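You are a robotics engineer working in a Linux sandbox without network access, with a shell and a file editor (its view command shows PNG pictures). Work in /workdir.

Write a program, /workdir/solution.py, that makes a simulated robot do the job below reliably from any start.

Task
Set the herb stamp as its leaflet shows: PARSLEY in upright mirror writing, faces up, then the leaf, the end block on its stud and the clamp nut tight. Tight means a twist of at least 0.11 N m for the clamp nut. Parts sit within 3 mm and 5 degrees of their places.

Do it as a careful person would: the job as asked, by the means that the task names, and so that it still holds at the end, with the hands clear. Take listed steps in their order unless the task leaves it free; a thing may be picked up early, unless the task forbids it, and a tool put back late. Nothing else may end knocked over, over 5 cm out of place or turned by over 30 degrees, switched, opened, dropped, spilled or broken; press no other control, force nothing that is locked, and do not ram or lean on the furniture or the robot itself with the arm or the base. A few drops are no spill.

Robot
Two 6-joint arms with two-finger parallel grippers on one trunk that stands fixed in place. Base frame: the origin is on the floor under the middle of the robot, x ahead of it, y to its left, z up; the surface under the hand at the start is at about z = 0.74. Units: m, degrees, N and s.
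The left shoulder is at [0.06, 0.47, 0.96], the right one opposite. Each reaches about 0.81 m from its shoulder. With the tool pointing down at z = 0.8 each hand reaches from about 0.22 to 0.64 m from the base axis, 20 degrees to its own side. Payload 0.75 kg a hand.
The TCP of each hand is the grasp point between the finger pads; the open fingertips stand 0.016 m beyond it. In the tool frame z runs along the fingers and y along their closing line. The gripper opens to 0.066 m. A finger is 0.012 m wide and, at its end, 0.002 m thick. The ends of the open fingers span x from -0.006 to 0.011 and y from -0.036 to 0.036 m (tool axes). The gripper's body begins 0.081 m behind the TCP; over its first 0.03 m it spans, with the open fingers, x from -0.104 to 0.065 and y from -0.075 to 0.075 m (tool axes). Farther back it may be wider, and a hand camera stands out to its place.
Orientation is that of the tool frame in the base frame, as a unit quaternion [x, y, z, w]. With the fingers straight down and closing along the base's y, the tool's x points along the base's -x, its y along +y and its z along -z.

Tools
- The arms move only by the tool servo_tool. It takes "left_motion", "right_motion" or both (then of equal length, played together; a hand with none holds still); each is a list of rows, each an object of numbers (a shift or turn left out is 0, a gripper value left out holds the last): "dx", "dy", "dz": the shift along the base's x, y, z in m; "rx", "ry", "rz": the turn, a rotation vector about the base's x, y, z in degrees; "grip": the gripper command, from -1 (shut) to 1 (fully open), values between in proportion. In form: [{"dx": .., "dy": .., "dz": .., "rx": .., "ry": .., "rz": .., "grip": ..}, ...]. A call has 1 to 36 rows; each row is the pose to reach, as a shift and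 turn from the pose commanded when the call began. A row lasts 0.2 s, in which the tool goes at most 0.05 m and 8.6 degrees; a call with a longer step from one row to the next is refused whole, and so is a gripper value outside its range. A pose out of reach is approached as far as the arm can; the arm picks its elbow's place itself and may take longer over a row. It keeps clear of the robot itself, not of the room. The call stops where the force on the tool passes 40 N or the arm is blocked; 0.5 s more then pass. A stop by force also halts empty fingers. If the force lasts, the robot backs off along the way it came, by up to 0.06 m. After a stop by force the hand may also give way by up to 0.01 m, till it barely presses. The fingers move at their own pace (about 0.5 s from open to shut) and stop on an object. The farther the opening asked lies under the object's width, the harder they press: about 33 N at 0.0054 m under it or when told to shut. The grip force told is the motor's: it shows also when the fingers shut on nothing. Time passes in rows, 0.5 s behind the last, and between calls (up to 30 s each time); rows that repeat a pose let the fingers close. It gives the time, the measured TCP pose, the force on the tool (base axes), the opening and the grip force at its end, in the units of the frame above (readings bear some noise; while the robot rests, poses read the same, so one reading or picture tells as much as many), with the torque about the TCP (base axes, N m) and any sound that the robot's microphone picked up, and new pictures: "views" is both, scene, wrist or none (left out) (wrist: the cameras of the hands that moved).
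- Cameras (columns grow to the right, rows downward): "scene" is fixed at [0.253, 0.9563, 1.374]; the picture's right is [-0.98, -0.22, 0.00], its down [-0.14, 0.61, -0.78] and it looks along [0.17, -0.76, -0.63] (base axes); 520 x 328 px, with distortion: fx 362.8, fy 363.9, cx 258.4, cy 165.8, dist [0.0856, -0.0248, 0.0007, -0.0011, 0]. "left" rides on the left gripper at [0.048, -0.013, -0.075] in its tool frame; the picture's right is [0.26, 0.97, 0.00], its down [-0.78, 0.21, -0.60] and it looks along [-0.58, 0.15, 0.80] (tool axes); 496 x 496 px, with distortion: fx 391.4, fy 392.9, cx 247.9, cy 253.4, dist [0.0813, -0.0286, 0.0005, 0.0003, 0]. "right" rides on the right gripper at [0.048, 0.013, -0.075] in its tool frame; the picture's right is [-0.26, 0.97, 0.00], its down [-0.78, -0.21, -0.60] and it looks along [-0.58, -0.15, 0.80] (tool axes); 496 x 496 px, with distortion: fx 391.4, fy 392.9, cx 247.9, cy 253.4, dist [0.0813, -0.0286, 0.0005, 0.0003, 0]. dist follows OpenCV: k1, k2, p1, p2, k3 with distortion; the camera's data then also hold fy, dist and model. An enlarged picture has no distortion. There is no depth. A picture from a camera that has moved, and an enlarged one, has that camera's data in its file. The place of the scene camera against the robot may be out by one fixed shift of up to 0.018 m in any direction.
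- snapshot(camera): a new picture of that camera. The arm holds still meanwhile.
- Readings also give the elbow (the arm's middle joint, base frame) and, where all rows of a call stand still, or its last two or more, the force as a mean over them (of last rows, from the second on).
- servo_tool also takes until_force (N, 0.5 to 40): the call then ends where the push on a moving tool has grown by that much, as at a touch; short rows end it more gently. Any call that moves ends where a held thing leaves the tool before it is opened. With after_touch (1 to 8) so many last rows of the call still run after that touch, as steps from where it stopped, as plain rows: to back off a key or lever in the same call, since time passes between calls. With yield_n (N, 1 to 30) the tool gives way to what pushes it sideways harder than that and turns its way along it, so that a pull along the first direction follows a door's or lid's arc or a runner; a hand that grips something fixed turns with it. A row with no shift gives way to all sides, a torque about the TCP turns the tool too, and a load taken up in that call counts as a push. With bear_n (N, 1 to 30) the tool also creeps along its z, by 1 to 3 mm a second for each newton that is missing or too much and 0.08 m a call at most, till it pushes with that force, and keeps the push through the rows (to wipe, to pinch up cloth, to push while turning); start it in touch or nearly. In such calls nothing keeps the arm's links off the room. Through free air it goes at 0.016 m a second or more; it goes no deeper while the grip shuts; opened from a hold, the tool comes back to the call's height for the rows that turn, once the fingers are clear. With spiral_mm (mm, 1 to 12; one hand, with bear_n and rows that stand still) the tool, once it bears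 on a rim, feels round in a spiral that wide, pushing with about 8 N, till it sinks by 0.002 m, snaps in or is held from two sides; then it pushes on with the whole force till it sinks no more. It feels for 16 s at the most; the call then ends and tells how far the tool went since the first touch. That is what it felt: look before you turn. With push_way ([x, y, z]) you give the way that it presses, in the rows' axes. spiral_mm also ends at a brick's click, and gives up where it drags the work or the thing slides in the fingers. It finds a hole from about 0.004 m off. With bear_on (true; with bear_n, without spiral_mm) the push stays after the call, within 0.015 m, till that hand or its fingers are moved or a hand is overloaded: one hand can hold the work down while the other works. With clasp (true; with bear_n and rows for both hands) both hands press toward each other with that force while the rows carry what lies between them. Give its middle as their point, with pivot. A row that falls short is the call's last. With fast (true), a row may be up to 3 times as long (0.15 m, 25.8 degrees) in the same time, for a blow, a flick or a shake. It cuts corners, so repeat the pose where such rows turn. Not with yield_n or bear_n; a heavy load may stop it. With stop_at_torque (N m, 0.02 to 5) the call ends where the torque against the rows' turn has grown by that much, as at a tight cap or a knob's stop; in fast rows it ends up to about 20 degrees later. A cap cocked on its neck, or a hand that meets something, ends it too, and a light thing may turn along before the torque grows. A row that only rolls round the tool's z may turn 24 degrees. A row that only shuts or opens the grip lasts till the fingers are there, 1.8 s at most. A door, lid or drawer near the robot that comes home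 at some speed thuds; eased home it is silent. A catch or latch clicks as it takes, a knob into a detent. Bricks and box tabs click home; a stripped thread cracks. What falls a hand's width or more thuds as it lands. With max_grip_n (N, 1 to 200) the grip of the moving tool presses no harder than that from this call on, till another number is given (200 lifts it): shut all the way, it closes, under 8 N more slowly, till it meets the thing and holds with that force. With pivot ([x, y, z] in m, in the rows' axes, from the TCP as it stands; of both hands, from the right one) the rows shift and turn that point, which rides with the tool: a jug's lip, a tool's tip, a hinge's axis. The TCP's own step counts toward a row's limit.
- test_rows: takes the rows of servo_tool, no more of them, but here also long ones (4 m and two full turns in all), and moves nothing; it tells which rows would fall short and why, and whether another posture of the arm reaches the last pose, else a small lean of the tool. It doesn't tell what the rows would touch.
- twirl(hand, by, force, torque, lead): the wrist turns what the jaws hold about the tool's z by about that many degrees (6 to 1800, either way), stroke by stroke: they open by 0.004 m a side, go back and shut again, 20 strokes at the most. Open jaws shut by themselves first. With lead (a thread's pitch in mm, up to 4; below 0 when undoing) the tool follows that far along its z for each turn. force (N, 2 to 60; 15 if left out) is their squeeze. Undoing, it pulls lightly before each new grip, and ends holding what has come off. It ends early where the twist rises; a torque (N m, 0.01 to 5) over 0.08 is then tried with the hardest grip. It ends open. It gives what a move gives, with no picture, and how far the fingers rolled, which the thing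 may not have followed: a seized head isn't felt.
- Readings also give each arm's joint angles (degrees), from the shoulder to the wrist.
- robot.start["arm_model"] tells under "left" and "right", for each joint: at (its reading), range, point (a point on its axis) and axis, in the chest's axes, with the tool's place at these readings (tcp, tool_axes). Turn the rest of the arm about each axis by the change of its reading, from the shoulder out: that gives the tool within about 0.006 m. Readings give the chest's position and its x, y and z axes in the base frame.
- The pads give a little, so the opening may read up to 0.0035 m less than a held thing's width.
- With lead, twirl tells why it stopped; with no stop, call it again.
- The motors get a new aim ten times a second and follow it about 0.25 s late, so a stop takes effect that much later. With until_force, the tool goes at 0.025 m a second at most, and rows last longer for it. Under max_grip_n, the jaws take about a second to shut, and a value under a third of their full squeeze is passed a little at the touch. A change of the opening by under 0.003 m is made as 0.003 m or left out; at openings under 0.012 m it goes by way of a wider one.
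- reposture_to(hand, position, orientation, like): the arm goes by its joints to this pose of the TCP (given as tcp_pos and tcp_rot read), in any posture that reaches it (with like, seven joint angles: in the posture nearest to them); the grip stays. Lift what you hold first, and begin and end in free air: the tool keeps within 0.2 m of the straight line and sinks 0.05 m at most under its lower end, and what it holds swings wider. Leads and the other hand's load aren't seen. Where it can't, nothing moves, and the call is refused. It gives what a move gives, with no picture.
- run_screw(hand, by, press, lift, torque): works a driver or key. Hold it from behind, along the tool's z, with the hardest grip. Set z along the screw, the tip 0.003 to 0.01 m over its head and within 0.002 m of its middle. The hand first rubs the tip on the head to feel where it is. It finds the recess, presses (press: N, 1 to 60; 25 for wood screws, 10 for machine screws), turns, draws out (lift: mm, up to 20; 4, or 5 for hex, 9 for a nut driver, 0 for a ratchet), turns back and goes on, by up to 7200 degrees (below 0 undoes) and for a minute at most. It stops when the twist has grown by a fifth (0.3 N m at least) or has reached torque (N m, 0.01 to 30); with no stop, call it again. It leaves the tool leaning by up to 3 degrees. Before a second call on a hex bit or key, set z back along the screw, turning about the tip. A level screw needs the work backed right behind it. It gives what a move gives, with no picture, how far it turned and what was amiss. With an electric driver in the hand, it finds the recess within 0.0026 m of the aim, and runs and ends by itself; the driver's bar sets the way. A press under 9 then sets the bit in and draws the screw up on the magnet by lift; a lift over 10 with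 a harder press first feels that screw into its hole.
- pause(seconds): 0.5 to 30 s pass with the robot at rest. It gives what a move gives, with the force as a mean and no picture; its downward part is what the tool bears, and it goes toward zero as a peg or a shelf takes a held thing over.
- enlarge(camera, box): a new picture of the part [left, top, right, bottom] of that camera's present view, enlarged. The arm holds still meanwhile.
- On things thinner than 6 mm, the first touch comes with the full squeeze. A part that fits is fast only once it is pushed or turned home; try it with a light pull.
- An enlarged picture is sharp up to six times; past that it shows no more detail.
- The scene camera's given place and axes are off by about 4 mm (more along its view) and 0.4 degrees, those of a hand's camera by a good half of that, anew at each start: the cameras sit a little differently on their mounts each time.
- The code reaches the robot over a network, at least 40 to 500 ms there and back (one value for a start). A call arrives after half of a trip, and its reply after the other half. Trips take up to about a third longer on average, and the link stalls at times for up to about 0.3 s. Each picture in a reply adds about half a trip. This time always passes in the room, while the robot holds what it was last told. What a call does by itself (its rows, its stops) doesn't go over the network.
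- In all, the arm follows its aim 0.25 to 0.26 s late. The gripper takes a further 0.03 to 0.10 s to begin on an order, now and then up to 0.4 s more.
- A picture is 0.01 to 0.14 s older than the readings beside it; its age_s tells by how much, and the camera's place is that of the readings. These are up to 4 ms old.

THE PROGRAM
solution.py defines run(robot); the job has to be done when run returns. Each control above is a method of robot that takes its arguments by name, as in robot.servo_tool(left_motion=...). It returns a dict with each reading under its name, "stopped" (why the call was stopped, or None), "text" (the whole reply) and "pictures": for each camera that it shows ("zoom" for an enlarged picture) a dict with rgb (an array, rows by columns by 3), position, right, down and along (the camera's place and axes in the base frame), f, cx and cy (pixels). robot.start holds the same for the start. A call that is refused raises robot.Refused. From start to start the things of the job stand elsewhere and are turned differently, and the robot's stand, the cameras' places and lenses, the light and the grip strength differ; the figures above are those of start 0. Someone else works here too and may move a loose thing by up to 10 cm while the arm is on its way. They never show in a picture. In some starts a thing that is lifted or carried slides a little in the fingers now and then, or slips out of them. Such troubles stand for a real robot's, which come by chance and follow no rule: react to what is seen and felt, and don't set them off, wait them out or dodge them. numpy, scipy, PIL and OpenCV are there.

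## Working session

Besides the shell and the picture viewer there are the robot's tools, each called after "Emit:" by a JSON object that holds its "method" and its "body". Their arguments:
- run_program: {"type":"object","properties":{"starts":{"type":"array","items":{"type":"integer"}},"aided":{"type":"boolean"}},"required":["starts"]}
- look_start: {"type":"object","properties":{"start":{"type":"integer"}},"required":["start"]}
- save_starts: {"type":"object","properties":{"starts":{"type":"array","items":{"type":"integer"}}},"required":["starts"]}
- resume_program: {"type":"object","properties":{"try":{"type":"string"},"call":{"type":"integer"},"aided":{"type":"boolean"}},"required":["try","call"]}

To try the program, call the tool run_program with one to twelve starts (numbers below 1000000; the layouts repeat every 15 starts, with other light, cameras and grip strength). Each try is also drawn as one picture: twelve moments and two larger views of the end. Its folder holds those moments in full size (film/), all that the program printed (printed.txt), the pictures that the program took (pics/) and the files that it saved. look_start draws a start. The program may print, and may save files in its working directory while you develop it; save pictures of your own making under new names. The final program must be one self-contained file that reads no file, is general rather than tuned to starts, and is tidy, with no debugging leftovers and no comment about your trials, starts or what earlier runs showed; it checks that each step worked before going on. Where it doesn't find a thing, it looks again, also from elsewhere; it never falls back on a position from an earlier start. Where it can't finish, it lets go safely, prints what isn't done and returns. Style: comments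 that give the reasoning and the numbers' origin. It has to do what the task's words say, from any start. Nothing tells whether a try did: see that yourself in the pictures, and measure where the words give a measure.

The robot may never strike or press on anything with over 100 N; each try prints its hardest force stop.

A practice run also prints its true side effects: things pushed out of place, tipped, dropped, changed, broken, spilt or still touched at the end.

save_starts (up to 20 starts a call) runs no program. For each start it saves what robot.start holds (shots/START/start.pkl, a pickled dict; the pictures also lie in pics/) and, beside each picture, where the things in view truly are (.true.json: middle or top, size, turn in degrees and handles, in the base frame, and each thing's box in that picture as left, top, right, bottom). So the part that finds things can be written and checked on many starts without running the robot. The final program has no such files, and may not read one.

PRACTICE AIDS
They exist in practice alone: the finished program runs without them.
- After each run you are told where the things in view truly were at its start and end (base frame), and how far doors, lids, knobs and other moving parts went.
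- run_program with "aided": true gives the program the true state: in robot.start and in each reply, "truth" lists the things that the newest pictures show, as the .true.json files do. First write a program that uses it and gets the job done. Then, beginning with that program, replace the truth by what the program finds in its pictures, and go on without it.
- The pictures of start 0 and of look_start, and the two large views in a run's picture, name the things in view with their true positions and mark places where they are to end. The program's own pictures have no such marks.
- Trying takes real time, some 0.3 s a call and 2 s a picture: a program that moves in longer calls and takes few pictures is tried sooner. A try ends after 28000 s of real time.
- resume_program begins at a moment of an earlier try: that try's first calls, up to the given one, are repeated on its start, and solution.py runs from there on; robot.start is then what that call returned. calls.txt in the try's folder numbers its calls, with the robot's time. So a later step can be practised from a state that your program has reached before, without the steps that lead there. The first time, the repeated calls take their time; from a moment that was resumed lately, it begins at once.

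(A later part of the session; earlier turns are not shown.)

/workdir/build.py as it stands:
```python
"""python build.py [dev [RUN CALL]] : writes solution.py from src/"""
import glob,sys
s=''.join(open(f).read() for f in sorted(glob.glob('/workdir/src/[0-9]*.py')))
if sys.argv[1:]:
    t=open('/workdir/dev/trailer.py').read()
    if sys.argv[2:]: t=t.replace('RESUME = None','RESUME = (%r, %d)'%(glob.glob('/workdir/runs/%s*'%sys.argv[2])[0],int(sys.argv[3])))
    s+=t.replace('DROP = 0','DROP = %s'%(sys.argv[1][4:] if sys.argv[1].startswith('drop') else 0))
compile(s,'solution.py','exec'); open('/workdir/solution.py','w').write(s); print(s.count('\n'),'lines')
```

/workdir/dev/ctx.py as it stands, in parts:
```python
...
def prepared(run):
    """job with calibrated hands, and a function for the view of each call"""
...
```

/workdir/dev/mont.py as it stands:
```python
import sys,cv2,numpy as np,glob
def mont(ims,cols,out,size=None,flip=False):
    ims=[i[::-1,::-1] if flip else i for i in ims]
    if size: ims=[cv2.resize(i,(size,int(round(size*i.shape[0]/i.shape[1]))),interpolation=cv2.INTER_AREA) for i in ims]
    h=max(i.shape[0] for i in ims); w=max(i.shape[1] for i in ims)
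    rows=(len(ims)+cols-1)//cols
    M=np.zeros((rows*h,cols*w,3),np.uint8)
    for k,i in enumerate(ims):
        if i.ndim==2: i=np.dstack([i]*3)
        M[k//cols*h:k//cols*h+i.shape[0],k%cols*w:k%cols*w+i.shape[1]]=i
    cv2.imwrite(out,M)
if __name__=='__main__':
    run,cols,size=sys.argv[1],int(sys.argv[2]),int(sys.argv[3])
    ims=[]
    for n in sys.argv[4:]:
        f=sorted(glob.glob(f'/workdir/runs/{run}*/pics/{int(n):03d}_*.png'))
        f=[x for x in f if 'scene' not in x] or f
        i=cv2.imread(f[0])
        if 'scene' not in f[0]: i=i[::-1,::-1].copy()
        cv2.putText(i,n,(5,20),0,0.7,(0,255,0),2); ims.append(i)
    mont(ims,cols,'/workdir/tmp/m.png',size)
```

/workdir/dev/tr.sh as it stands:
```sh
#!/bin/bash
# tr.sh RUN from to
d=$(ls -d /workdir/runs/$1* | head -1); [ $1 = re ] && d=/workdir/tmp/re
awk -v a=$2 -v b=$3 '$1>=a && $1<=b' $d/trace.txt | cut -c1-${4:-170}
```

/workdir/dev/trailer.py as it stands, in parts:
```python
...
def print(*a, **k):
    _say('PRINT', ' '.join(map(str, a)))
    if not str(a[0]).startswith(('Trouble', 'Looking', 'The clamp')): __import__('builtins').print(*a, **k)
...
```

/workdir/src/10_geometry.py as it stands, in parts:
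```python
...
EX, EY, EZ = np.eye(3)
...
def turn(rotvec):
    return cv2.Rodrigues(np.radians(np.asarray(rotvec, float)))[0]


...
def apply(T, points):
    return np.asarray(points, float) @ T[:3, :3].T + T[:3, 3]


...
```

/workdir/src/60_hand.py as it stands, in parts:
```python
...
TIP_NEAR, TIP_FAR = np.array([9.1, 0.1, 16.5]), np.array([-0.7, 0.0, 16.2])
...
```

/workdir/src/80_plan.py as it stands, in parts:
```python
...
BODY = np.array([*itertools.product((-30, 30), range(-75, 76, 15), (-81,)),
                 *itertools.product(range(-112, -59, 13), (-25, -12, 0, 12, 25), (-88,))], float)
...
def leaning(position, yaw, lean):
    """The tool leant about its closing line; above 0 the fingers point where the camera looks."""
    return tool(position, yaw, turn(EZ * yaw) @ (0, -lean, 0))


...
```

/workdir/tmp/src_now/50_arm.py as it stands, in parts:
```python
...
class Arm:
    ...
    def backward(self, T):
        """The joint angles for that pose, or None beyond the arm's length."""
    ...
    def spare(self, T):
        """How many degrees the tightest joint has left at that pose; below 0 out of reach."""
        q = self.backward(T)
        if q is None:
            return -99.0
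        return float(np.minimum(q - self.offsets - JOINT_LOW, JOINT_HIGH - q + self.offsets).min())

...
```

```bash
cd /workdir; cat src/60_hand*; cat src/70_bench*
```

```text
# ---------------------------------------------------------------------------------------------
# The hand and its camera
# ---------------------------------------------------------------------------------------------

# A finger's outline in the tool's axes, measured in the hand's pictures, y from its inner face:
# the corners of its tip, and the directions of the two edges that run back from there.
TIP_NEAR, TIP_FAR = np.array([9.1, 0.1, 16.5]), np.array([-0.7, 0.0, 16.2])
TIP_OUTER = TIP_NEAR + (0, 1.6, 0)
BACK_NEAR, BACK_FAR = np.array([0.21, 0.40, -1.0]), np.array([-0.35, 0.10, -1.0])
# The underside of a carried thing clears the blocks on the board and in the holder (38 mm), even
# if it has slid by 5 mm and the outstretched arm is 8 mm lower than it is reckoned to be.
LIFT = 60.0
CARRY = TABLE + LIFT
# At this height the hand passes over everything on the table, and sees a good part of it.
HIGH = TABLE + 240
# From this far back along the tool, a thing shows whole between the open fingers.
HOVER = 55.0


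def on_both_fingers(points, opening):
    return [(np.asarray(points, float) + (0, opening / 2, 0)) * (1, side, 1) for side in (1, -1)]


class OpenFingers:
    step, crease_trust = 1.0, 1.0

    def edges(self, eye, step):
        one = np.vstack([line_edge(TIP_NEAR - EX, TIP_FAR + EX, -EY, RIM, 0.7),
                         line_edge(TIP_OUTER + 3 * BACK_NEAR, TIP_OUTER + 18 * BACK_NEAR, EX, RIM, 1),
                         line_edge(TIP_FAR + 2 * BACK_FAR, TIP_FAR + 30 * BACK_FAR, -EY, RIM, 2)])
        one[:, 1] += FULL_OPENING / 2
        return np.vstack([one, one * (1, -1, 1, 1, -1, 1, 1, -1, 1, 1)])


class Hand(Arm):
    """An arm with its camera."""

    def __init__(self, robot, side):
        super().__init__(robot, side)
        camera = robot.start["pictures"][side]
        axes = np.array([camera["right"], camera["down"], camera["along"]]).T
        self.mount = inverse(self.pose) @ frame(Rotation.from_matrix(axes).as_matrix(),
                                                1000 * np.array(camera["position"]))
        self.f, self.centre, self.size = camera["f"], (camera["cx"], camera["cy"]), camera["rgb"].shape[1::-1]
        lens = [np.array([[self.f, 0, camera["cx"]], [0, fy, camera["cy"]], [0, 0, 1]])
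                for fy in (camera.get("fy", self.f), self.f)]
        self.straighten = cv2.initUndistortRectifyMap(
            lens[0], np.array(camera.get("dist", np.zeros(5))), None, lens[1], self.size, cv2.CV_32FC1)
        self.inside = cv2.erode(cv2.remap(np.ones(self.size[::-1], np.float32), *self.straighten,
                                          cv2.INTER_NEAREST), disc(2), borderValue=0)
        self.gains = np.ones(3, np.float32)
        # The thing in the fingers, its pose in the tool's axes, and the grasp that it was taken in.
        self.held, self.hold, self.grasp = None, None, None
        # How often the hand has been stopped on its way.
        self.bumps = 0

    @property
    def empty(self):
        """Whether the shut fingers hold nothing: the thinnest part is 12 mm thick."""
        return self.opening < 8

    @property
    def screens(self):
        """What the held thing hides from the camera."""
        return [(self.held.shape, self.pose @ self.hold)] if self.held else []

    def shut(self):
        self.grip(0)

    def go(self, *targets, **options):
        if not self.passable(self.pose, *targets):
            raise Trouble("a pose is out of reach")
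        if stopped := self.move(*targets, **options):
            self.bumps += not self.empty
            raise Trouble(stopped)

    def close_in(self, target, tolerance):
        """Corrects the pose a few times, till it is within the tolerances along the tool's axes."""
        nudge = np.zeros(3)
        for tries in range(6):
            miss = inverse(self.pose) @ target
            excess = (np.abs(miss[:3, 3]) - tolerance).max()
            if excess < 0 and angle_between(miss[:3, 2], EZ) < 1.5:
                return
            # The joints' friction alone leaves a few millimetres, and less with each try.
            if excess > 9 - 1.3 * tries and tries > 1:
                raise Trouble("something is in the hand's way")
            if tries < 5:
                self.go(shift(*nudge) @ target)
                nudge = np.clip(nudge + 0.5 * (target - self.pose)[:3, 3], -1.5, 1.5)

    def back_off(self, opening):
        """Opens and draws back along the fingers or, where the arm is too short for that, upward."""
        self.grip(opening)
        inward = 0.4 * HOVER * unit(self.shoulder - self.pose[:3, 3])
        ways = [(backed(self.pose, 20), backed(self.pose, HOVER)),
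                (shift(z=20) @ self.pose, shift(z=HOVER) @ self.pose),
                (shift(*inward + HOVER * EZ) @ self.pose,)]
        self.go(*next((way for way in ways if self.passable(self.pose, *way)), ways[0]), pace=15)

    def raised(self, T):
        """The pose, lifted till a held thing or the empty fingertips pass over all that lies about."""
        outline = apply(self.hold, self.held.corners) if self.held else [TIP_NEAR, TIP_FAR]
        return shift(z=max(CARRY - apply(T, outline)[:, 2].min(), 0)) @ T

    def tucked(self, T):
        """The pose high up and close in, in line with T, from which the arm gets anywhere."""
        bearing, roll = self.bearing(T[:3, 3]), np.clip(self.backward(T)[5], -160, 160)
        return tool(self.shoulder * (1, 1, 0) + turn(EZ * bearing) @ (360, 0, HIGH), bearing - roll)

    def travel(self, target, opening=None):
        """Goes to the target from free air. It stays low only between two low poses, which lie
        among the job's flat parts: the clay extruder beside them is tall."""
        if self.spare(target) < 0.5:
            raise Trouble("a pose is out of reach")
        for _ in range(2):
            if not self.sure:
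                self.renew_command()
            high = [int(T[2, 3] > HIGH - 40) for T in (self.pose, target)]
            start, end = self.raised(self.pose), self.raised(target)
            tucked = [self.tucked(self.pose), self.tucked(target)]
            ways = [[start, end]] * (high[0] == high[1] and not self.bumps) + [
                [start, *tucked[high[0]:2 - high[1]], end], [start, *tucked, end], tucked]
            ways = [[T for T in way if min(np.linalg.norm(T - U) for U in (self.pose, target)) > 3] + [target]
                    for way in ways]
            way = next((way for way in ways if self.passable(self.pose, *way)), None)
            if way is None:
                raise Trouble("there is no way to a pose")
            self.go(*way, opening=opening)
            if self.sure:
                return

    def clear_of_fingers(self, opening, margin=2):
        """Which pixels show the room."""
        hidden, lens = np.zeros(self.size[::-1], np.uint8), View(None, self.f, self.centre, self.mount, None)
        outline = [TIP_NEAR, TIP_FAR, TIP_OUTER, TIP_OUTER + 75 * BACK_NEAR, TIP_FAR + 75 * BACK_FAR,
                   TIP_FAR + 75 * BACK_FAR + (20, 25, 0)]
        for finger in on_both_fingers(outline, opening):
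            cv2.fillConvexPoly(hidden, cv2.convexHull(np.round(lens.project(finger)).astype(np.int32)), 1)
        return self.inside * (1 - cv2.dilate(hidden, disc(margin)))

    def shoot(self):
        """A picture without distortion, with the joints' readings and the opening at the time."""
        self.send([self.command], views="wrist")
        rgb = self.reply["pictures"][self.side]["rgb"].astype(np.float32)
        return np.clip(cv2.remap(rgb, *self.straighten, cv2.INTER_CUBIC), 0, 255), self.joints, self.opening

    def develop(self, shot):
        rgb, joints, opening = shot
        view = View(rgb * self.gains, self.f, self.centre,
                    self.forward(joints + self.offsets) @ self.mount, self.clear_of_fingers(opening))
        view.hand, view.joints = self, joints
        return view

    def look(self):
        return self.develop(self.shoot())

    def calibrate_camera(self, shots):
        """Takes the white balance from the grey table and the camera's seat from the open fingers.

        In the mean of several pictures the room blurs away and the fingers stay sharp."""
        mean = np.mean([shot[0] for shot in shots], axis=0)
        upper = slice(self.size[1] // 2)
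        table = np.median(mean[upper][self.clear_of_fingers(FULL_OPENING, 20)[upper] > 0], axis=0)
        self.gains = (table.mean() / table).astype(np.float32)
        view, fingers = View(mean, self.f, self.centre, self.mount, self.inside), OpenFingers()
        light = blur(np.log(mean.mean(2) + 10), 2.0)

        def contrast(pose):
            _, uv, normal = edges_in_picture(view, pose, edges)
            return np.tanh(2 * (sample(light, uv + 3 * normal) - sample(light, uv - 3 * normal))).sum()

        # The seat differs by a few millimetres from the one that is told.
        edges, span = fingers.edges(None, None), np.arange(-9, 9.1, 1.0)
        tries = (frame(None, self.mount[:3, :3] @ d) for d in itertools.product(span, span, span[::3]))
        fit = fit_shape(view, fingers, max(tries, key=contrast), (5, 5, 5, 0.2, 0.2, 0.2), reach=6.0)
        self.mount = inverse(fit.pose) @ self.mount


# ---------------------------------------------------------------------------------------------
# What lies where on the table
# ---------------------------------------------------------------------------------------------

# A thing is looked for face up, on another of its sides, or propped against something.
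STANDING, FALLEN, LEANING = range(3)
# In the hands' pictures, things that are there nearly always pass the first merit, and look-alikes
# seldom do. The second is enough for a closer look, or when nothing better is to be found.
GOOD_MERIT, FAIR_MERIT = 0.68, 0.55


class Thing:
    """A thing and where it was last seen. level is the height that it stands on, and its doubt."""

    def __init__(self, shape, level=(TABLE, 0.5)):
        self.shape, self.name, self.level, self.pose = shape, shape.name, level, None
        # Its pose in the finished stamp, in the holder's axes, and how far it has stayed short of that.
        self.corners, self.seat, self.short = corners(shape.low, shape.high), None, 0.0
        # A fallen block's glyph can't be read, so it is followed as a bare block.
        self.model, self.lost, self.in_place = shape, True, False

    def seen_at(self, fit):
        self.model, self.lost, pose = fit.shape, False, fit.pose
        if isinstance(fit.shape, Nut):
            pose = frame(turn(swing(EZ, pose[:3, 2])), pose[:3, 3])
        self.pose = settled(fit.shape, pose)

    @property
    def upright(self):
        return self.pose[2, 2] > 0.9

    @property
    def plumb(self):
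        return self.pose[2, 2] > 0.99

    @property
    def askew(self):
        """Whether it leans on something, with none of its faces down."""
        return np.abs(self.pose[2, :3]).max() < 0.99

    @property
    def middle(self):
        return middle_of(self.shape, self.pose)

    def box(self, margin=0.0):
        return apply(self.pose, corners(self.shape.low - margin, self.shape.high + margin))


class Floor:
    """Where the table is bare but for the known things: it is grey and has no sharp edges."""
    grid = Grid((200, -620), (880, 740), 0.5)

    def __init__(self, views, things):
        votes, voters = 0, 1e-6
        for view in views:
            hidden = np.zeros(self.grid.xy.shape[:2], np.float32)
            for thing in things:
                if view.shows(thing.box()).any():
                    paint(hidden, self.grid.cells(view.on_level(view.project(thing.box(7)), TABLE)), 1)
            light = view.map("light")
            marked = np.abs(blur(light, 1.0) - blur(light, 3.0)) > 0.035
            marked |= np.abs(view.map("r-g")) + np.abs(view.map("g-b")) > 0.3
            marked = cv2.dilate((marked * cv2.erode(view.clear, disc(8))).astype(np.float32), disc(4))
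            bare = (self.grid.lay(view, marked, TABLE) < 0.2) | (hidden > 0)
            weight = cv2.erode(shown_on(view, self.grid, TABLE), disc(4)) * (1 - 0.99 * hidden)
            votes, voters = votes + weight * bare, voters + weight
        # Smooth patches within a thing's outline are cut off from the table by that outline.
        bare = cv2.morphologyEx((votes / voters > 0.4).astype(np.uint8), cv2.MORPH_OPEN, disc(3))
        self.bare = np.zeros_like(bare)
        self.bare[tuple(max(blobs(bare), key=len).T[::-1])] = 1
        # Specks are streaks in the table's surface, or shadows.
        for pixels in blobs(1 - self.bare):
            if len(pixels) < 450 * self.grid.scale ** 2:
                self.bare[tuple(pixels.T[::-1])] = 1

    def heights(self, things):
        """How high each cell is built over. The board is the highest of the unnamed low things."""
        heights = (1 - self.bare.astype(np.float32)) * 14
        for thing in sorted(things, key=lambda thing: thing.box()[:, 2].max()):
            paint(heights, self.grid.cells(thing.box()), thing.box()[:, 2].max() - TABLE)
        return heights

    def room(self, things):
        """How far each cell is from anything on the table."""
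        free = (self.heights(things) == 0).astype(np.uint8)
        return cv2.distanceTransform(free, cv2.DIST_L2, 5) / self.grid.scale


def tilted(shape, pose, tilt):
    middle = middle_of(shape, pose)
    return frame(turn(tilt), middle) @ shift(*-middle) @ pose


def settled(shape, pose):
    """The pose, set level about its middle if the thing rests on a face, as it mostly does."""
    axis = np.argmax(np.abs(pose[2, :3]))
    tilt = swing(pose[:3, axis] * np.sign(pose[2, axis]), EZ)
    return pose if np.linalg.norm(tilt) > 10 and shape is not HOLDER else tilted(shape, pose, tilt)


def colour_merit(view, shape, pose):
    """Whether the shape covers the right stuff."""
    box = apply(pose, corners(shape.low + 3, shape.high - 3))
    shares = np.array(list(itertools.product((0.05, 1), repeat=4)))
    top = shares @ box[np.argsort(box[:, 2])[4:]] / shares.sum(1, keepdims=True) + 3 * EZ
    return ramp(sample(view.map(shape.stuff), view.project(np.vstack([top, box]))).mean(), 0.15, 0.4)


def with_face_at_red_end(views, pose):
    """Of a bare block's two ends, the face is at the one that shows red, else at the hidden one."""
    relief = Grid((-6, -8), (6, 8), 1.0).points(Block.body + Block.relief - 0.5).reshape(-1, 3)

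    def redness(view, pose):
        hidden = behind_box(relief, apply(inverse(pose), view.eye), Block.low, (*Block.high[:2], Block.body))
        return (sample(view.map("red"), view.project(apply(pose, relief[~hidden]))) - 0.1).sum()

    other = pose @ frame(turn(180 * EX), EZ * Block.body)
    return max(pose, other, key=lambda pose: sum(redness(view, pose) for view in views))


def plainness(views, pose, screens):
    """Whether a bare block's sides are free of edges. A side letter covers up to 0.4 of a side
< truncated lines 304-343 >
... in the holder's axes. As on the leaflet, the P stands against
        # the end of the channel that is away from the stud, and the others close up behind it.
        for k, block in enumerate(self.parts[:8]):
            block.seat = shift(HOLDER.channel_x1 - (2 * k + 1) * Block.high[0], 0, HOLDER.floor)
        self.end_block.seat = shift(HOLDER.stud_x - END_BLOCK.hole_x, 0, HOLDER.floor)
        self.nut.seat = shift(HOLDER.stud_x, 0, HOLDER.floor + END_BLOCK.high[2])

    def known(self, *but):
        things = [*self.blocks.values(), self.holder, self.end_block, self.nut, *self.thumb_nuts]
        return [thing for thing in things if thing.pose is not None and thing not in but]

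    def standing(self, view):
        if view.blocks is None:
            # A glyph matches its own picture by 0.9 or more, and another's by 0.86 at most. Seen
            # edge on, it can pass for the leaf, but then it has no block's outline round it.
            view.blocks = [fit for fit in self.reader.standing_blocks(view) if fit.merit > 0.88 and fit.support > 0.36]
        return view.blocks

    def sightings(self, view, thing, near, radius, posture):
        """Fits of what may be the thing within radius of near, each with a merit from 0 to 1."""
        shape = thing.shape
        if isinstance(shape, Block):
            return [fit for fit in self.standing(view) if fit.shape is shape]
        if shape is HOLDER and (fits := self.filled_holders(view)):
            return fits
        ups = [EZ] * (posture != FALLEN) + [EY] * (posture != STANDING and shape is END_BLOCK)
        poses = [pose for up in ups
                 for pose in search(view, shape, resting(shape, up), near, radius, 2 if posture == LEANING else 5)]
        poses = [pose for pose in poses if middle_of(shape, pose)[0] > STAND[0] + 10]
        if shape is NUT and self.end_block.in_place and posture != FALLEN:
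            poses += [self.holder.pose @ shift(z=z) @ thing.seat for z in (3, 10)]
        if isinstance(shape, Nut):
            others = [other for other in (self.nut, *self.thumb_nuts) if other is not thing]
            poses = [pose for pose in poses if all(flat_distance(pose[:3, 3], other.middle) > 30 for other in others)]
        if posture == LEANING:
            tilts = [turn(EZ * yaw) @ (angle, 0, 0) for angle in (13, 27) for yaw in range(0, 360, 60)]
            poses = [tilted(shape, pose, tilt) for pose in poses for tilt in tilts]
        fits = [self.examine(view, shape, pose) for pose in poses]
        return [fit for fit in fits if fit.merit > GOOD_MERIT]

    def tumbled(self, thing, views, near, radius):
        """Fits of what may be a block that has fallen within radius of near."""
        others, woods = [(other.shape, other.pose) for other in self.known(thing, self.holder) if not other.lost], []
        for view in views:
            # The closing covers the letter on a block's side.
            woods.append(cv2.morphologyEx(np.maximum(view.map("wood"), view.map("red")), cv2.MORPH_CLOSE, disc(3)))
            for fit in self.standing(view):
                if fit.shape is not thing.shape:
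                    others.append((fit.shape, fit.pose))
                    paint(woods[-1], view.project(apply(fit.pose, corners(Block.low, Block.high)[1::2])), 0)

        def free(pose):
            core = apply(pose, np.vstack([corners(Block.low + 4, Block.high - 4), EZ * Block.body / 2]))
            return all(within_box(apply(inverse(there), core), shape.low + 1, shape.high - 1).sum() < 2
                       for shape, there in others)

        spots = around(near, radius, 0.35).points(TABLE).reshape(-1, 3)
        spots = spots[(np.linalg.norm((spots - near)[:, :2], axis=1) < radius) & (spots[:, 0] > STAND[0] + 10)]
        # Its middle is up to 32 mm high on the letter board, and up to 52 mm on the row.
        middles = np.vstack([spots[self.over_holder(spots, 15) | (z < 32)] + z * EZ for z in range(7, 53, 3)])
        poses = itertools.islice(filter(free, self.tumbler.guesses(views, woods, middles)), 60)
        return [fit for fit in (self.agreed(thing, views, pose) for pose in poses) if free(fit.pose)]

    def agreed(self, thing, views, pose):
        """Fits a bare block in each of the views that show it, and takes the mean."""
        probe = Thing(BARE_BLOCK)
        probe.pose = pose
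        views = [close_up(view, BARE_BLOCK, pose) for view in views if view.shows(probe.middle)]
        screens = [screen for screen in self.screens(probe) if screen[0] is not thing.shape]
        for tilt in (6, 3):
            fits = [fit_shape(view, BARE_BLOCK, pose, (3, 3, 3, tilt, tilt, tilt), screens=screens) for view in views]
            weights = [fit.seen * fit.support ** 3 + 1e-6 for fit in fits]
            pose = frame(Rotation.from_matrix([fit.pose[:3, :3] for fit in fits]).mean(weights).as_matrix(),
                         np.average([fit.pose[:3, 3] for fit in fits], 0, weights))
        mean = Fit(BARE_BLOCK, with_face_at_red_end(views, pose))
        # The less of it the views show, the less their support counts.
        support = sum(fit.support * fit.seen for fit in fits) / (sum(fit.seen for fit in fits) + 0.2)
        mean.merit = support * plainness(views, mean.pose, screens) * self.allowance(probe)
        return mean

    def allowance(self, thing):
        """Against the holder's gleam, a bare block shows about a seventh fewer edges than against the table."""
        return 1.17 if thing.model is BARE_BLOCK and self.at_holder(thing, -6) else 1

    def filled_holders(self, view):
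        """A holder with blocks in it no longer looks like one, but they tell where it is."""
        found = []
        for fit in self.standing(view):
            block = self.blocks[fit.shape.name]
            if block.in_place:
                pose = settled(HOLDER, fit.pose @ inverse(block.seat))
                found.append(track(view, HOLDER, pose, (6, 6, 3, 1, 1, 4), 8, self.screens(self.holder, pose)))
                found[-1].merit = found[-1].support * ramp(found[-1].seen, 0.1, 0.3)
        return [fit for fit in found if fit.merit > GOOD_MERIT]

    def examine(self, view, shape, pose):
        """Fits a shape that the search has proposed, and judges it."""
        patch, far = close_up(view, shape, pose), np.linalg.norm(pose[:3, 3] - view.eye)
        slack = (0.1 * far,) * 3 + (2, 2, 10)
        fit = fit_shape(patch, shape, pose, slack, reach=5.0 + 2.0 * (far < 200))
        if fit.support > 0.4:
            fit = right_way_round(view, fit)
        # A thing of another size comes out at a wrong height, by a share of its distance.
        fit.raised = (middle_of(shape, fit.pose) - middle_of(shape, pose))[2] / far
        fit.merit = (fit.support * colour_merit(patch, shape, fit.pose) * ramp(fit.seen, 0.3, 0.55)
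                     * ramp(fit.raised, 0.25, 0.12) * ramp(fit.raised, -0.09, -0.05))
        return fit

    def candidates(self, thing, views, near, radius, posture, bar):
        """Fits of what may be the thing, with a merit over the bar, the likeliest first."""
        weighed, groups = [], []
        if isinstance(thing.shape, Block) and posture == FALLEN and len(views) > 1:
            weighed = [(fit.merit, fit) for fit in self.tumbled(thing, views, near, radius)]
        elif posture == STANDING or thing in (self.end_block, self.nut):
            for view in views:
                for fit in self.sightings(view, thing, near, radius, posture):
                    fit.view = view
                    group = next((g for g in groups if flat_distance(g[0].pose[:3, 3], fit.pose[:3, 3]) < 28), None)
                    groups.append([fit]) if group is None else group.append(fit)
            weighed = [(self.weigh(thing, group), max(group, key=lambda fit: fit.merit * (1 + fit.seen)))
                       for group in groups]
        weighed = [(weight - self.discredit(fit), fit) for weight, fit in weighed]
        return [fit for weight, fit in sorted(weighed, key=lambda pair: -pair[0]) if weight > bar]

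    def discredit(self, fit):
        """What seemed to be there, and wasn't when seen from close by, gives way to other sightings.
        A glyph does so at once: if it can't be read from above, its block leans."""
        count = sum(shape is fit.shape and flat_distance(middle_of(shape, fit.pose), place) < 25
                    for shape, place in self.misses)
        return count * (0.35 if fit.shape in BLOCKS.values() else 0.06)

    def weigh(self, thing, group):
        weight = max(fit.merit for fit in group) + 0.03 * (len({fit.view for fit in group}) - 1)
        if thing is self.nut:
            # The thumb nuts are wider and taller, so they seem 3 to 9 % nearer than they are.
            weight -= 0.2 * ramp(np.median([fit.raised for fit in group]), 0.02, 0.08)
        return weight

    def find(self, thing, views, near, radius, postures=(STANDING, FALLEN), bar=GOOD_MERIT):
        """Sets the thing's pose from the best sighting in the views, and tells if there was one."""
        for posture in postures:
            if fits := self.candidates(thing, views, near, radius, posture, bar):
                self.note(thing, fits[0])
                return True
        return False

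    def note(self, thing, fit):
        thing.seen_at(fit)
        for part in self.parts:
            if part.in_place:
                part.pose = self.holder.pose @ part.seat

    def over_holder(self, points, margin):
        if self.holder.pose is None:
            return np.zeros(len(points), bool)
        return (np.abs(apply(inverse(self.holder.pose), points)[:, :2]) < HOLDER.high[:2] + margin).all(1)

    def at_holder(self, thing, margin):
        """Whether some of the thing is over the holder, or within the margin of it."""
        return (thing is not self.holder and thing.pose is not None
                and self.over_holder(np.vstack([thing.box(), thing.middle]), margin).any())

    def screens(self, thing, holder_pose=None):
        """What may hide some of the holder, or of a thing close to it."""
        if thing is not self.holder and not self.at_holder(thing, 25):
            return []
        pose = self.holder.pose if holder_pose is None else holder_pose
        others = [part for part in self.parts if part is not thing and not part.lost and self.at_holder(part, 0)]
        boxes = WALLS * (thing is not self.holder) + [STUD_IN_HOLE] * (thing is self.end_block)
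        return ([(part.shape, pose @ part.seat if part.in_place else part.pose) for part in others]
                + [(box, pose) for box in boxes])

    def follow(self, view, thing, radius, screens=()):
        """Brings the pose of a thing up to date that is expected within radius of where it was."""
        screens = [*screens, *self.screens(thing)]
        tilt = 1 if thing.plumb else 2
        slack = (radius, radius, radius / 2, tilt, tilt, radius / 2)
        fit = track(view, thing.model, thing.pose, slack, radius, screens)
        if fit.support > 0.5 and not (thing is self.holder and self.parts[0].in_place):
            fit = right_way_round(view, fit, screens, 0.15)
        fit.support *= self.allowance(thing)
        if fit.borne_out:
            self.note(thing, fit)
            return True
        if self.find(thing, [view], thing.middle, 120) or self.find(thing, [view], thing.middle, 20, (LEANING,)):
            return True
        if isinstance(thing.shape, Block) or not thing.upright:
            self.misses.append((thing.model, thing.middle))
        return False

    def error(self, view, part, radius, screens=()):
        """The part's pose in the axes of its seat, or None if the view doesn't show it there."""
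        seat = self.holder.pose @ part.seat
        slack = (0.5, 0.5, 3, 0.5, 0.5, 0.5) if part is self.nut else (radius, radius, 0.3, 0.5, 0.5, 3)
        fit = track(view, part.shape, seat, slack, radius + 1, [*screens, *self.screens(part)])
        # In the row, little of a block's outline shows, but its glyph does.
        there = (face_likeness(view, part.shape, fit.pose, screens) > 0.6 if isinstance(part.shape, Block)
                 else fit.borne_out)
        return inverse(seat) @ fit.pose if there else None

    def sits(self, view, part):
        """Whether the view shows the part in its place. The channel itself keeps a part's turn
        within 4 degrees, and the nut can be off only by its height. Along the row the picture
        may be 2.5 mm out, but the end block fits only if the gaps add up to under 3 mm."""
        if (error := self.error(view, part, 3)) is None:
            return False
        x, y, z = error[:3, 3]
        part.short = -x
        return abs(x) < 4.5 and max(abs(y), z) < 2.3 and abs(heading(error[:3, 0])) < 6

    def follow_row(self, view, radius, screens):
        """From over the channel the holder's ends are hidden, so its place along its length is
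        taken from the last block in sight. Tells whether that block is there."""
        for block in [block for block in self.parts[7::-1] if block.in_place]:
            # Of a glyph's outline, which is 48 to 97 mm long, a good part has to show.
            if (seen_edges(view, block.shape, block.pose, 1.0, screens)[0][:, 9] == GLYPH).sum() > 35:
                if (error := self.error(view, block, radius, screens)) is None:
                    return False
                gaps = max(block.short - self.parts[0].short, 0)
                self.note(self.holder, Fit(HOLDER, self.holder.pose @ shift(x=error[0, 3] + gaps)))
                break
        return True

    def over_stud(self, nut):
        place = apply(inverse(self.holder.pose), nut.pose[:3, 3])
        return flat_distance(place, nut.seat[:3, 3]) < 8 and HOLDER.rim < place[2] < HOLDER.stud_top + 1

    def on_stud(self, nut):
        return self.over_stud(nut) and nut.plumb

    def covered(self, part):
        """Whether another part lies on it."""
        return any(flat_distance(other.middle, part.middle) < 25 and other.middle[2] > part.middle[2] + 10
                   for other in self.parts if not other.lost)

    def stray(self, due):
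        """A part, other than the one that is due, that lies in the holder or so close to it that
        the fingers would meet it. Those that were set last come out first."""
        return next((part for part in self.parts[::-1]
                     if part is not due and not part.in_place and self.at_holder(part, 8)), None)

    def find_thumb_nuts(self, views):
        """Once the clamp nut is known, the other nuts are noted, lest they be taken for it later."""
        for other in [Thing(THUMB_NUT) for _ in range(3)]:
            if self.nut.lost or not self.find(other, views, MIDDLE, MOST, (STANDING,)):
                return
            self.thumb_nuts.append(other)

    def note_thumb_nut(self, pose):
        self.thumb_nuts.append(Thing(THUMB_NUT))
        self.thumb_nuts[-1].seen_at(Fit(THUMB_NUT, shift(*pose[:2, 3], TABLE)))
```

```bash
cd /workdir; python build.py dev 056_start279 69; bash dev/tr.sh 056_start279 55 75 200
```

```text
2663 lines
  56      move l [520.3 302.3 955.0|y-20.0 l20.0] off [ 0.   1.3 -0.2] F [-2.7  1.2 -0.7] w66.1
  57    look_over [693.4 222.1 746.9] 200 980.00
  58      move l [435.3 154.9 980.0|y-65.0 l20.0] off [ 0.6 -0.6 -1.3] F [ 4.1 -4.1  0.7] w66.1
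  60      move l [520.3 302.3 980.0|y-45.0 l20.0] off [-0.1  0.8  1. ] F [-3.1  0.2 -1.7] w66.1
  62      move l [520.3 302.3 980.0|y5.0 l20.0] off [-0.2  0.  -2.6] F [0.9 0.1 0.2] w66.1
  63  found P [779.3 183.3 736.7|-0.0 0.0 -80.6] true [773 187 755] y-81 t0
  63 inspect
  65   move l [260.0 600.0 980.0|y-0.0 l0.0] off [-0.2  0.3  0.4] F [1.3 0.2 0.3] w66.1
  68   move r [428.7 -69.7 846.7|y148.9 l0.0] off [-0.6 -0.4  1.3] F [-0.4  0.2 -0.4] w66.1
  69   track holder sup 0.95 seen 0.93 d [-0.2 -0.3 -0.2|-1.0 0.5 0.0] -> [381.9 -41.2 741.5|-1.0 0.5 148.9]
  69   seen holder [381.7 -41.3 749.5] y148.9 true [379 -39 758] y149 t0
  69 ferry P
  69 PRINT Not done, as the P is out of reach. Still to be set: P, A, R, S, L, E, Y, leaf, end block, clamp nut
  69 withdraw
  69  recover
  72   move r [260.0 -600.0 980.0|y-0.0 l0.0] off [-0.8 -0.5  1.8] F [0.4 0.3 1.2] w66.1
  73 PRINT calls 74 sim 225 real 236 cpu 53
```

Emit:
{"method": "resume_program", "body": {"try": "056_start279", "call": 69, "aided": true}}

```text
start 279: the program ran to its end; ended at 255 s after 4 calls; force stops 0; side effects: none; picture: runs/057_start279/film.png
truly, at the start (base frame, m): stamp holder middle [0.379, -0.039, 0.758], turned 149.0 degrees; letter e block middle [0.616, 0.005, 0.755], turned -88.0 degrees; letter s block middle [0.541, 0.328, 0.755], turned 13.0 degrees; letter a block middle [0.656, 0.106, 0.755], turned 19.0 degrees; letter p block middle [0.687, 0.226, 0.755], turned -81.0 degrees; leaf block middle [0.532, -0.178, 0.755], turned 130.0 degrees; letter y block middle [0.682, 0.293, 0.755], turned -134.0 degrees; letter r block middle [0.349, 0.059, 0.755], turned -47.0 degrees; letter l block middle [0.297, 0.11, 0.755], turned -109.0 degrees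; end block middle [0.538, -0.073, 0.748], turned -168.0 degrees; clamp nut middle [0.499, -0.29, 0.746], turned 117.0 degrees; letter f block middle [0.487, 0.213, 0.763], turned -90.0 degrees; letter t block middle [0.539, 0.129, 0.763], turned -90.0 degrees; letter v block middle [0.591, 0.087, 0.763], turned -90.0 degrees; letter board middle [0.539, 0.15, 0.746], turned -90.0 degrees; herb marker middle [0.659, -0.115, 0.743], turned -86.0 degrees
truly, at the end (base frame, m): stamp holder middle [0.379, -0.039, 0.758], turned 149.0 degrees; letter e block middle [0.616, 0.005, 0.755], turned -88.0 degrees; letter s block middle [0.541, 0.328, 0.755], turned 13.0 degrees; letter a block middle [0.656, 0.106, 0.755], turned 19.0 degrees; letter p block middle [0.773, 0.187, 0.755], turned -81.0 degrees; leaf block middle [0.532, -0.178, 0.755], turned 130.0 degrees; letter y block middle [0.682, 0.293, 0.755], turned -134.0 degrees; letter r block middle [0.349, 0.059, 0.755], turned -47.0 degrees; letter l block middle [0.297, 0.11, 0.755], turned -109.0 degrees; end block middle [0.538, -0.073, 0.748], turned -168.0 degrees; bridge bar middle [0.439, -0.555, 0.746], turned -87.0 degrees; ribbon die middle [0.449, -0.71, 0.747], turned -90.0 degrees; thumb nut middle [0.444, -0.42, 0.747], turned -90.0 degrees; clover die middle [0.459, -0.79, 0.747], turned -90.0 degrees; thumb nut middle [0.514, -0.41, 0.747], turned -90.0 degrees; piston middle [0.541, -0.755, 0.753], turned -90.0 degrees
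Not done, as the P is out of reach. Still to be set: P, A, R, S, L, E, Y, leaf, end block, clamp nut
calls 74 sim 255 real 58 cpu 50
```

```bash
cd /workdir; cat dev/t_far.py; cat dev/ctx.py; cat dev/pl1.py | head -60; cat src/50_arm*
```

```text
from pl1 import *
import builtins
start=pickle.load(open('/workdir/shots/0/start.pkl','rb'))
rng=np.random.default_rng(0); rs=[];r0=[]
R=lambda p:min(np.hypot(p[0]-60,p[1]-s) for s in(470,-470))
for k in range(15):
    b=truth_bench(k); room=b.floor.room(b.known())
    for p in b.parts:
        r0.append(R(p.middle))
        for _ in range(200):
            a=rng.uniform(0,6.283); q=p.middle[:2]+rng.uniform(50,100)*np.array([np.cos(a),np.sin(a)])
            if q[0]<800 and sample(room,Floor.grid.cells(q[None]))[0]>20: rs.append(R(q))
rs=np.array(rs); builtins.print(np.sort(r0)[-12:].round(),[(t,round((rs>t).mean(),3)) for t in(740,750,760,770,780,790,800)])
j=Job(Fake(start)); j.bench=truth_bench(9); j.planner=Planner(j.bench,j.hands); P=j.bench.parts[0]; h=j.hands[0]
for r in(745,750,755,760,765):
    out=[]
    for yaw in range(0,180,30):
        P.pose=frame(turn(EZ*yaw),(*(h.shoulder[:2]+r*np.array([np.cos(-.2),np.sin(-.2)])),TABLE))
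        g=j.planner.grasps(P,j.hands,j.planner.faces(P,(0,1,2)),range(-30,31,5),range(42,58,3),shorts=(0,3,6)); out.append('%.0f'%g[0].cost if g else '-')
    builtins.print(r,out)
"""helpers: replay a run up to a call, keeping the job and all views"""
import glob,sys,pickle,os,io,contextlib
sys.path.insert(0,'/workdir/dev')
exec(compile(''.join(open(f).read() for f in sorted(glob.glob('/workdir/src/[0-9]*.py')))+open('/workdir/dev/trailer.py').read(),'/workdir/solution.py','exec'))
from mont import mont
from builtins import print as say
def load(run): return pickle.load(open(glob.glob('/workdir/runs/%s*'%run)[0]+'/log.pkl','rb'))
class Fake:
    Refused=RuntimeError
    def __init__(s,start): s.start=start
def shots_of(L,hands):
    out={}
    for i,(n,k,r) in enumerate(L):
        for h in hands:
            if n=='servo_tool' and h.side in r.get('pictures',{}):
                h.read(r); rgb=r['pictures'][h.side]['rgb'].astype(np.float32)
                out[i]=(h,(np.clip(cv2.remap(rgb,*h.straighten,cv2.INTER_CUBIC),0,255),h.joints,h.opening))
    return out
def prepared(run):
    """job with calibrated hands, and a function for the view of each call"""
    L=load(run); _D.update(out=open(os.devnull,'w'),dir='/workdir/tmp/re'); _D['rec']=type('R',(),dict(log=[0],truth={}))()
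    job=Job(Fake(L[0][2])); S=shots_of(L,job.hands); f='/workdir/tmp/cal_%s.pkl'%run
    first=[i for i in S if S[i][0].forward(S[i][1][1])[2,3]>940]; first=[i for k,i in enumerate(first) if i==sorted(S)[k]]
    if os.path.exists(f):
        for h,v in zip(job.hands,pickle.load(open(f,'rb'))): h.mount,h.gains,h.offsets=v
    else:
        for h in job.hands: h.calibrate_camera([S[i][1] for i in first if S[i][0] is h])
        job.calibrate([S[i] for i in first]); pickle.dump([(h.mount,h.gains,h.offsets) for h in job.hands],open(f,'wb'))
    return job,L,first,lambda i:S[i][0].develop(S[i][1])
def truth_at(L,i):
    T={}
    for n,k,r in L[:i+1]:
        for t in r.get('truth') or []: T[t['name']]=t
    return T
def drawn(view,fit,tag='',screens=()):
    _overlay(view,fit,screens,'x'); im=cv2.imread(_D['dir']+'/fits/x.jpg'); cv2.putText(im,tag,(4,50),0,0.9,(0,255,255),2); return im
fmt=_fmt; D=_D
from sv5 import *
import json
def truth_bench(k):
    """bench from the truth of layout k"""
    T={}
    for f in glob.glob(f'/workdir/shots/{k}/pics/*.true.json')+glob.glob(f'/workdir/shots/{k}/*.true.json'):
        j=json.load(open(f)); 
        for t in (j if isinstance(j,list) else j.get('things',j.get('truth'))): T[t['name']]=t
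    B=Bench(); F=Floor.__new__(Floor); F.bare=np.ones(F.grid.xy.shape[:2],np.uint8); B.floor=F; all_={t.name:t for t in [*B.blocks.values(),B.holder,B.end_block,B.nut]}
    for name,t in T.items():
        s=shape_of(name); c=np.array(t['centre'])*1000
        if s is not None and s.name in all_:
            th=all_[s.name]; th.pose=true_pose(t); th.lost=False
            if t['tilt']>45: th.pose=frame(turn(EZ*t['yaw']),(c[0],c[1],0))@resting(s,EX if c[2]<750 else EY)
        else:
            h=np.array(t['size'])*500+5; m=np.zeros(F.bare.shape,np.float32); paint(m,F.grid.cells(corners(-h,h)@turn(EZ*t['yaw']).T+c),1); F.bare[m>0]=0
    return B
def picture(B,extra=()):
    G=Floor.grid; im=np.dstack([np.clip(255-B.floor.heights(B.known())*5,0,255).astype(np.uint8)]*3).copy()
    for y in(470,-470): cv2.circle(im,tuple(G.cells((60,y)).astype(int).tolist()),int(FAR*G.scale),(255,200,0),1)
    for a,b,c in extra: cv2.line(im,tuple(G.cells(a).astype(int).tolist()),tuple(G.cells(b).astype(int).tolist()),c,2)
    return np.rot90(im)[:,::-1][:,40:600].copy()
if __name__=='__main__':
  ims=[]; start=pickle.load(open('/workdir/shots/0/start.pkl','rb')); H=[Hand(Fake(start),s) for s in('left','right')]
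  for k in map(int,sys.argv[1:]):
    B=truth_bench(k); P=Planner(B,H); t0=time.time(); o=[]; ex=[]
    for h in H:
        aw=awkwardness(h,B.holder.pose[:2,3],heading(B.holder.pose[:3,0])); r=P.dragging(h) if aw>0 else (0,None,None,[])
        n=sum(beyond_reach(h,p.middle[:2])>25 for p in B.parts if p.pose is not None); o.append((0.4*r[0]+100*n,h,r,n))
    _,h,r,n=min(o,key=lambda x:x[0]); txt='%d %s costs %s ferries %d'%(k,h.side,[round(x[0]) if x[0]<1e9 else None for x in o],n)
    if r[1] is not None:
        txt+=' drag by %s lean %d along %d way %s awk %.0f'%(r[1].hand.side,r[1].lean,r[1].along,[p.name for p in r[3]],awkwardness(h,r[2][-1][:2,3],heading(r[2][-1][:3,0])))
        ex+=[(apply(p,(-103,0,0)),apply(p,(103,0,0)),(0,0,255) if i==3 else (150,150,255)) for i,p in enumerate(r[2][3::3])]
    txt+=' t %.0f'%(time.time()-t0); t0=time.time(); old=B.holder.pose
    if r[1] is not None: B.holder.pose=r[2][-1]
    for p in B.parts:
        if p.pose is None: txt+=' (%s?)'%p.name; continue
        g=P.setting_grasp(p,h)
        if g is None or g.cost>150:
            g,T=P.ferrying(p,h); c=g.cost if g else 0
            if g is None: txt+=' %s:NONE'%p.name; continue
            e=middle_of(p.shape,T@g.hold); txt+=' %s:%s%d/%d%s'%(p.name[:4],g.hand.side[0],g.lean,c,'!' if beyond_reach(h,e[:2])>20 else '')+('' if p.upright else '(up %.2f)'%(T@g.hold)[2,2]); ex.append((p.middle,e,(0,160,0)))
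    B.holder.pose=old; print(txt,'t %.0f'%(time.time()-t0)); ims.append(picture(B,ex))
  mont(ims,3,f'/workdir/tmp/m{sys.argv[1]}.png')


# ---------------------------------------------------------------------------------------------
# The arms
# ---------------------------------------------------------------------------------------------

DOWN = np.diag([-1.0, 1.0, -1.0])
# Link lengths and joint ranges from robot.start["arm_model"]. The joints are: base, shoulder,
# elbow, forearm roll, wrist pitch and tool roll, the three rolls signed alike for both arms.
ELBOW, FOREARM, HAND = np.array([59.55, 0.0, 300.0]), 300.0, 199.8
UPPER_ARM = np.linalg.norm(ELBOW)
STRAIGHT = turn(EY * 90)
JOINT_LOW = np.array([-172, -100, 22, -110, 6, -172])
JOINT_HIGH = np.array([172, 71, 170, 110, 124, 172])
FULL_OPENING = 66.0
# A joint comes to rest short of its command by sag + friction when it has gone up, and by
# sag - friction when it has gone down. As measured in free moves of both arms, in degrees:
# the sag for each metre of lever that the hand's weight has about the joint, the friction
# without load, and what a metre of lever adds to it.
SAG = np.array([0.0, -2.5, -1.8, -5.8, -2.4, 0.0])
FRICTION = np.array([0.27, -0.11, 0.38, 0.08, 0.09, 0.26])
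LOADED_FRICTION = np.array([0.0, 1.72, 0.0, 0.0, 0.0, 0.0])


def tool(position, yaw, lean=(0, 0, 0)):
    """Fingers down with the camera looking toward yaw, then leant by that rotation vector."""
    return frame(turn(lean) @ turn(EZ * yaw) @ DOWN, position)


def backed(T, distance):
    return T @ shift(z=-distance)


def yaw_of(T):
    upright = turn(swing(T[:3, 2], -EZ)) @ T[:3, :3]
    return heading(-upright[:, 0])


class Arm:
    """One arm. It moves by its joints, as each has its own dead band to be made up for."""

    def __init__(self, robot, side):
        self.robot, self.side = robot, side
        model = robot.start["arm_model"][side]
        self.shoulder = 1000 * (np.array(robot.start["chest position"]) + model["point"][1])
        self.signs = np.array([model["axis"][0][2], 1, 1, model["axis"][0][2], 1, model["axis"][0][2]])
        # What has to be added to the joints' readings to give their true angles.
        self.offsets = np.zeros(6)
        self.read(robot.start)
        self.forget_command()

    def forward(self, q):
        R = turn(EZ * q[0]) @ turn(EY * q[1])
        p = self.shoulder + R @ ELBOW
        R = R @ turn(EY * (q[2] - 90))
        p = p + R[:, 0] * FOREARM
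        R = R @ turn(EX * q[3]) @ turn(EY * q[4]) @ turn(EX * q[5])
        return frame(R @ STRAIGHT, p + R[:, 0] * HAND)

    def backward(self, T):
        """The joint angles for that pose, or None beyond the arm's length."""
        wrist = T[:3, 3] - HAND * T[:3, 2] - self.shoulder
        out, far = np.hypot(*wrist[:2]), np.linalg.norm(wrist)
        if not 50 < far < UPPER_ARM + FOREARM:
            return None
        rise = np.arctan2(wrist[2], out) + np.arccos(
            (UPPER_ARM ** 2 + far ** 2 - FOREARM ** 2) / (2 * UPPER_ARM * far))
        shoulder = np.degrees(np.arctan2(ELBOW[2], ELBOW[0]) - rise)
        pitch = heading((out - UPPER_ARM * np.cos(rise), UPPER_ARM * np.sin(rise) - wrist[2]))
        hand = (turn(EZ * heading(wrist)) @ turn(EY * pitch)).T @ T[:3, :3] @ STRAIGHT.T
        return np.array([heading(wrist), shoulder, pitch + 90 - shoulder,
                         heading((-hand[2, 0], hand[1, 0])),
                         heading((hand[0, 0], np.hypot(hand[0, 1], hand[0, 2]))),
                         heading((hand[0, 2], hand[0, 1]))])

    def spare(self, T):
        """How many degrees the tightest joint has left at that pose; below 0 out of reach."""
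        q = self.backward(T)
        if q is None:
            return -99.0
        return float(np.minimum(q - self.offsets - JOINT_LOW, JOINT_HIGH - q + self.offsets).min())

    def lags(self, q):
        """Each joint's sag and friction in that posture."""
        drops = [backed(self.forward(q + step), HAND / 2)[2, 3] for step in (0, *0.01 * np.eye(6))]
        lever = (drops[0] - drops[1:]) / np.radians(0.01) / 1000
        return SAG * lever, FRICTION + LOADED_FRICTION * np.abs(lever)

    def bearing(self, point):
        return heading(point[:2] - self.shoulder[:2])

    def read(self, reply):
        """The angles read to 0.1 degree only; the TCP's place, read to 0.1 mm, refines them."""
        q = np.delete(reply[self.side + "_joint angles"], 2) * self.signs
        here = self.forward(q)[:3, 3]
        slope = np.stack([self.forward(q + 0.01 * e)[:3, 3] - here for e in np.eye(6)], 1) * 100
        miss = 1000 * np.array(reply[self.side + "_tcp_pos"]) - here
        self.joints = q + slope.T @ np.linalg.solve(slope @ slope.T + 9 * np.eye(3), miss)
        self.pose = self.forward(self.joints + self.offsets)
        self.opening = 1000 * reply[self.side + "_gripper_width"]
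        self.twist = reply[self.side + "_torque"][2]
        self.reply = reply

    def call(self, control, **arguments):
        try:
            self.read(control(**arguments))
        except self.robot.Refused as refusal:
            raise Trouble(str(refusal)) from refusal

    def forget_command(self):
        """The robot has set its command itself: after a stop, to where the arm is."""
        self.command, self.aim, self.sure = self.forward(self.joints), self.pose, False

    def renew_command(self):
        """Rows go on from the last command, but this call takes a pose in the base frame.
        It needs free air."""
        T = self.forward(self.joints + self.lags(self.joints)[0])
        self.call(self.robot.reposture_to, hand=self.side, position=(T[:3, 3] / 1000).tolist(),
                  orientation=Rotation.from_matrix(T[:3, :3]).as_quat().tolist(),
                  like=list(self.reply[self.side + "_joint angles"]))
        self.command, self.aim, self.sure = T, self.pose, True

    def route(self, start, end, pace):
        """Poses about pace apart. They swing round the shoulder, so they stay within reach."""
        ends = []
        for T in (start, end):
            out = T[:3, 3] - self.shoulder
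            back = turn(-EZ * heading(out))
            roll = self.backward(T)[5]
            ends.append(np.r_[heading(out), np.hypot(*out[:2]), T[2, 3],
                              wrap(yaw_of(T) - heading(out) + roll) - roll,
                              back @ swing(-EZ, T[:3, 2])])
        change = ends[1] - ends[0]
        length = np.linalg.norm([np.radians(change[0]) * max(e[1] for e in ends), *change[1:3]])
        angle = abs(change[0] + change[3]) + np.linalg.norm(change[4:]) + 0.5 * abs(change[0])
        count = int(max(length / pace, angle / min(7.0, pace), 1) + 0.999)
        # The last step is split, as the soft arm overshoots when it is stopped abruptly.
        for k in [*range(1, count), *([count - 0.4, count - 0.1] if length > 12 else []), count]:
            bearing, out, z, yaw, *lean = ends[0] + change * k / count
            about = turn(EZ * bearing)
            place = self.shoulder * (1, 1, 0) + about @ (out, 0, z)
            yield tool(place, bearing + yaw, about @ lean)

    def passable(self, *poses):
        """Whether the route through the poses stays within reach and needs no wrist flip."""
        if min(self.spare(T) for T in poses) < -4:
            return False
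        route = [poses[0]] + [T for a, b in zip(poses, poses[1:]) for T in self.route(a, b, 40)]
        if min(self.spare(T) for T in route[1:]) < min(0.5, self.spare(poses[0])):
            return False
        return np.abs(np.diff([self.backward(T) for T in route], axis=0)).max() < 35

    def move(self, *targets, pace=30.0, opening=None, touching=False, **options):
        """Goes through the targets. While touching, it goes on from its last aim, which may lie
        inside what it touches."""
        start = self.aim if touching else self.pose
        last, way, commands = self.backward(start), np.zeros(6), []
        for target in targets:
            for T in self.route(start, target, pace):
                q = self.backward(T)
                way = np.where(np.abs(q - last) > 0.04, np.sign(q - last), way)
                last = np.where(np.abs(q - last) > 0.04, q, last)
                sag, friction = self.lags(q - self.offsets)
                resting = q - self.offsets + sag
                commands.append(resting + way * friction)
            start = target
        pushed = commands[-1]
        # Taking the push off again stops the joints from creeping on.
        commands += [pushed] * 2 + [pushed if touching else resting]
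        self.aim = start
        stopped = self.send([self.forward(c) for c in commands], opening, **options)
        # A miss of over a centimetre is no dead band: the robot may have changed its command.
        self.sure &= touching or np.linalg.norm(self.pose[:3, 3] - start[:3, 3]) < 10
        return stopped

    def send(self, poses, opening=None, views="none", **options):
        """Commands the poses, a row each, and returns why the robot stopped, if it did."""
        steps, last = [], self.command
        for T in poses:
            # A row may go 50 mm and 8.6 degrees at most.
            spin = rotvec_of(T[:3, :3] @ last[:3, :3].T)
            count = int(max(np.linalg.norm(T[:3, 3] - last[:3, 3]) / 48, np.linalg.norm(spin) / 8.3)) + 1
            steps += [frame(turn(spin * k / count) @ last[:3, :3],
                            last[:3, 3] + (T[:3, 3] - last[:3, 3]) * k / count)
                      for k in range(1, count + 1)]
            last = T
        while steps:
            # Twenty rows keep a call's whole turn below 180 degrees.
            part, steps = steps[:20], steps[20:]
            rows = [dict(zip(("dx", "dy", "dz", "rx", "ry", "rz"), map(float, np.r_[
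                (T[:3, 3] - self.command[:3, 3]) / 1000, rotvec_of(T[:3, :3] @ self.command[:3, :3].T)])))
                for T in part]
            if opening is not None:
                rows[0]["grip"] = 2 * opening / FULL_OPENING - 1
            self.call(self.robot.servo_tool, **{self.side + "_motion": rows},
                      views="none" if steps else views, **options)
            self.command = part[-1]
            if self.reply["stopped"]:
                self.forget_command()
                return self.reply["stopped"]
        return None

    def roll(self, to, sink=0.0, **options):
        """Turns the last joint alone to that angle; the others stay where their friction holds them."""
        angle = to - self.backward(self.command)[5]
        shares = np.linspace(0, 1, int(abs(angle) / 8) + 2)[1:]
        stopped = self.send([self.command @ frame(turn(EZ * angle * share), EZ * sink * share)
                             for share in (*shares, 1, 1)], **options)
        self.aim = self.pose
        return stopped

    def grip(self, opening, **options):
        self.send([self.command] * 3, opening, **options)
```

```bash
cd /workdir/dev; cat > t_far2.py <<'E'
from pl1 import *
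import builtins
job,L,first,V=prepared('056_start279')
h=job.hands[0]; builtins.print(h.offsets, h.shoulder)
for z in (770,755,745):
  for lean in range(44,76,3):
    best=None
    for r in range(700,800):
        T=leaning((0,0,0),-22,lean); T[:3,3]=np.r_[h.shoulder[:2]+r*turn(EZ*-22)[:2,0],z]-apply(T,TIP_NEAR)
        if h.spare(T)>1.5: best=(r,apply(T,BODY)[:,2].min().round(),h.backward(T).round())
    builtins.print(z,lean,best)
E
OMP_NUM_THREADS=1 python t_far2.py
```

```text
Traceback (most recent call last):
  File "/workdir/dev/t_far2.py", line 3, in <module>
    job,L,first,V=prepared('056_start279')
                  ~~~~~~~~^^^^^^^^^^^^^^^^
  File "/workdir/dev/sv4.py", line 7, in prepared
    start,hands,shots,truth=survey(n)
                            ~~~~~~^^^
  File "/workdir/dev/sv.py", line 5, in survey
    start,shots,truth=pickle.load(open(f'/workdir/runs/014_start{n}/survey.pkl','rb'))
                                  ~~~~^^^^^^^^^^^^^^^^^^^^^^^^^^^^^^^^^^^^^^^^^^^^^^^
FileNotFoundError: [Errno 2] No such file or directory: '/workdir/runs/014_start056_start279/survey.pkl'
```

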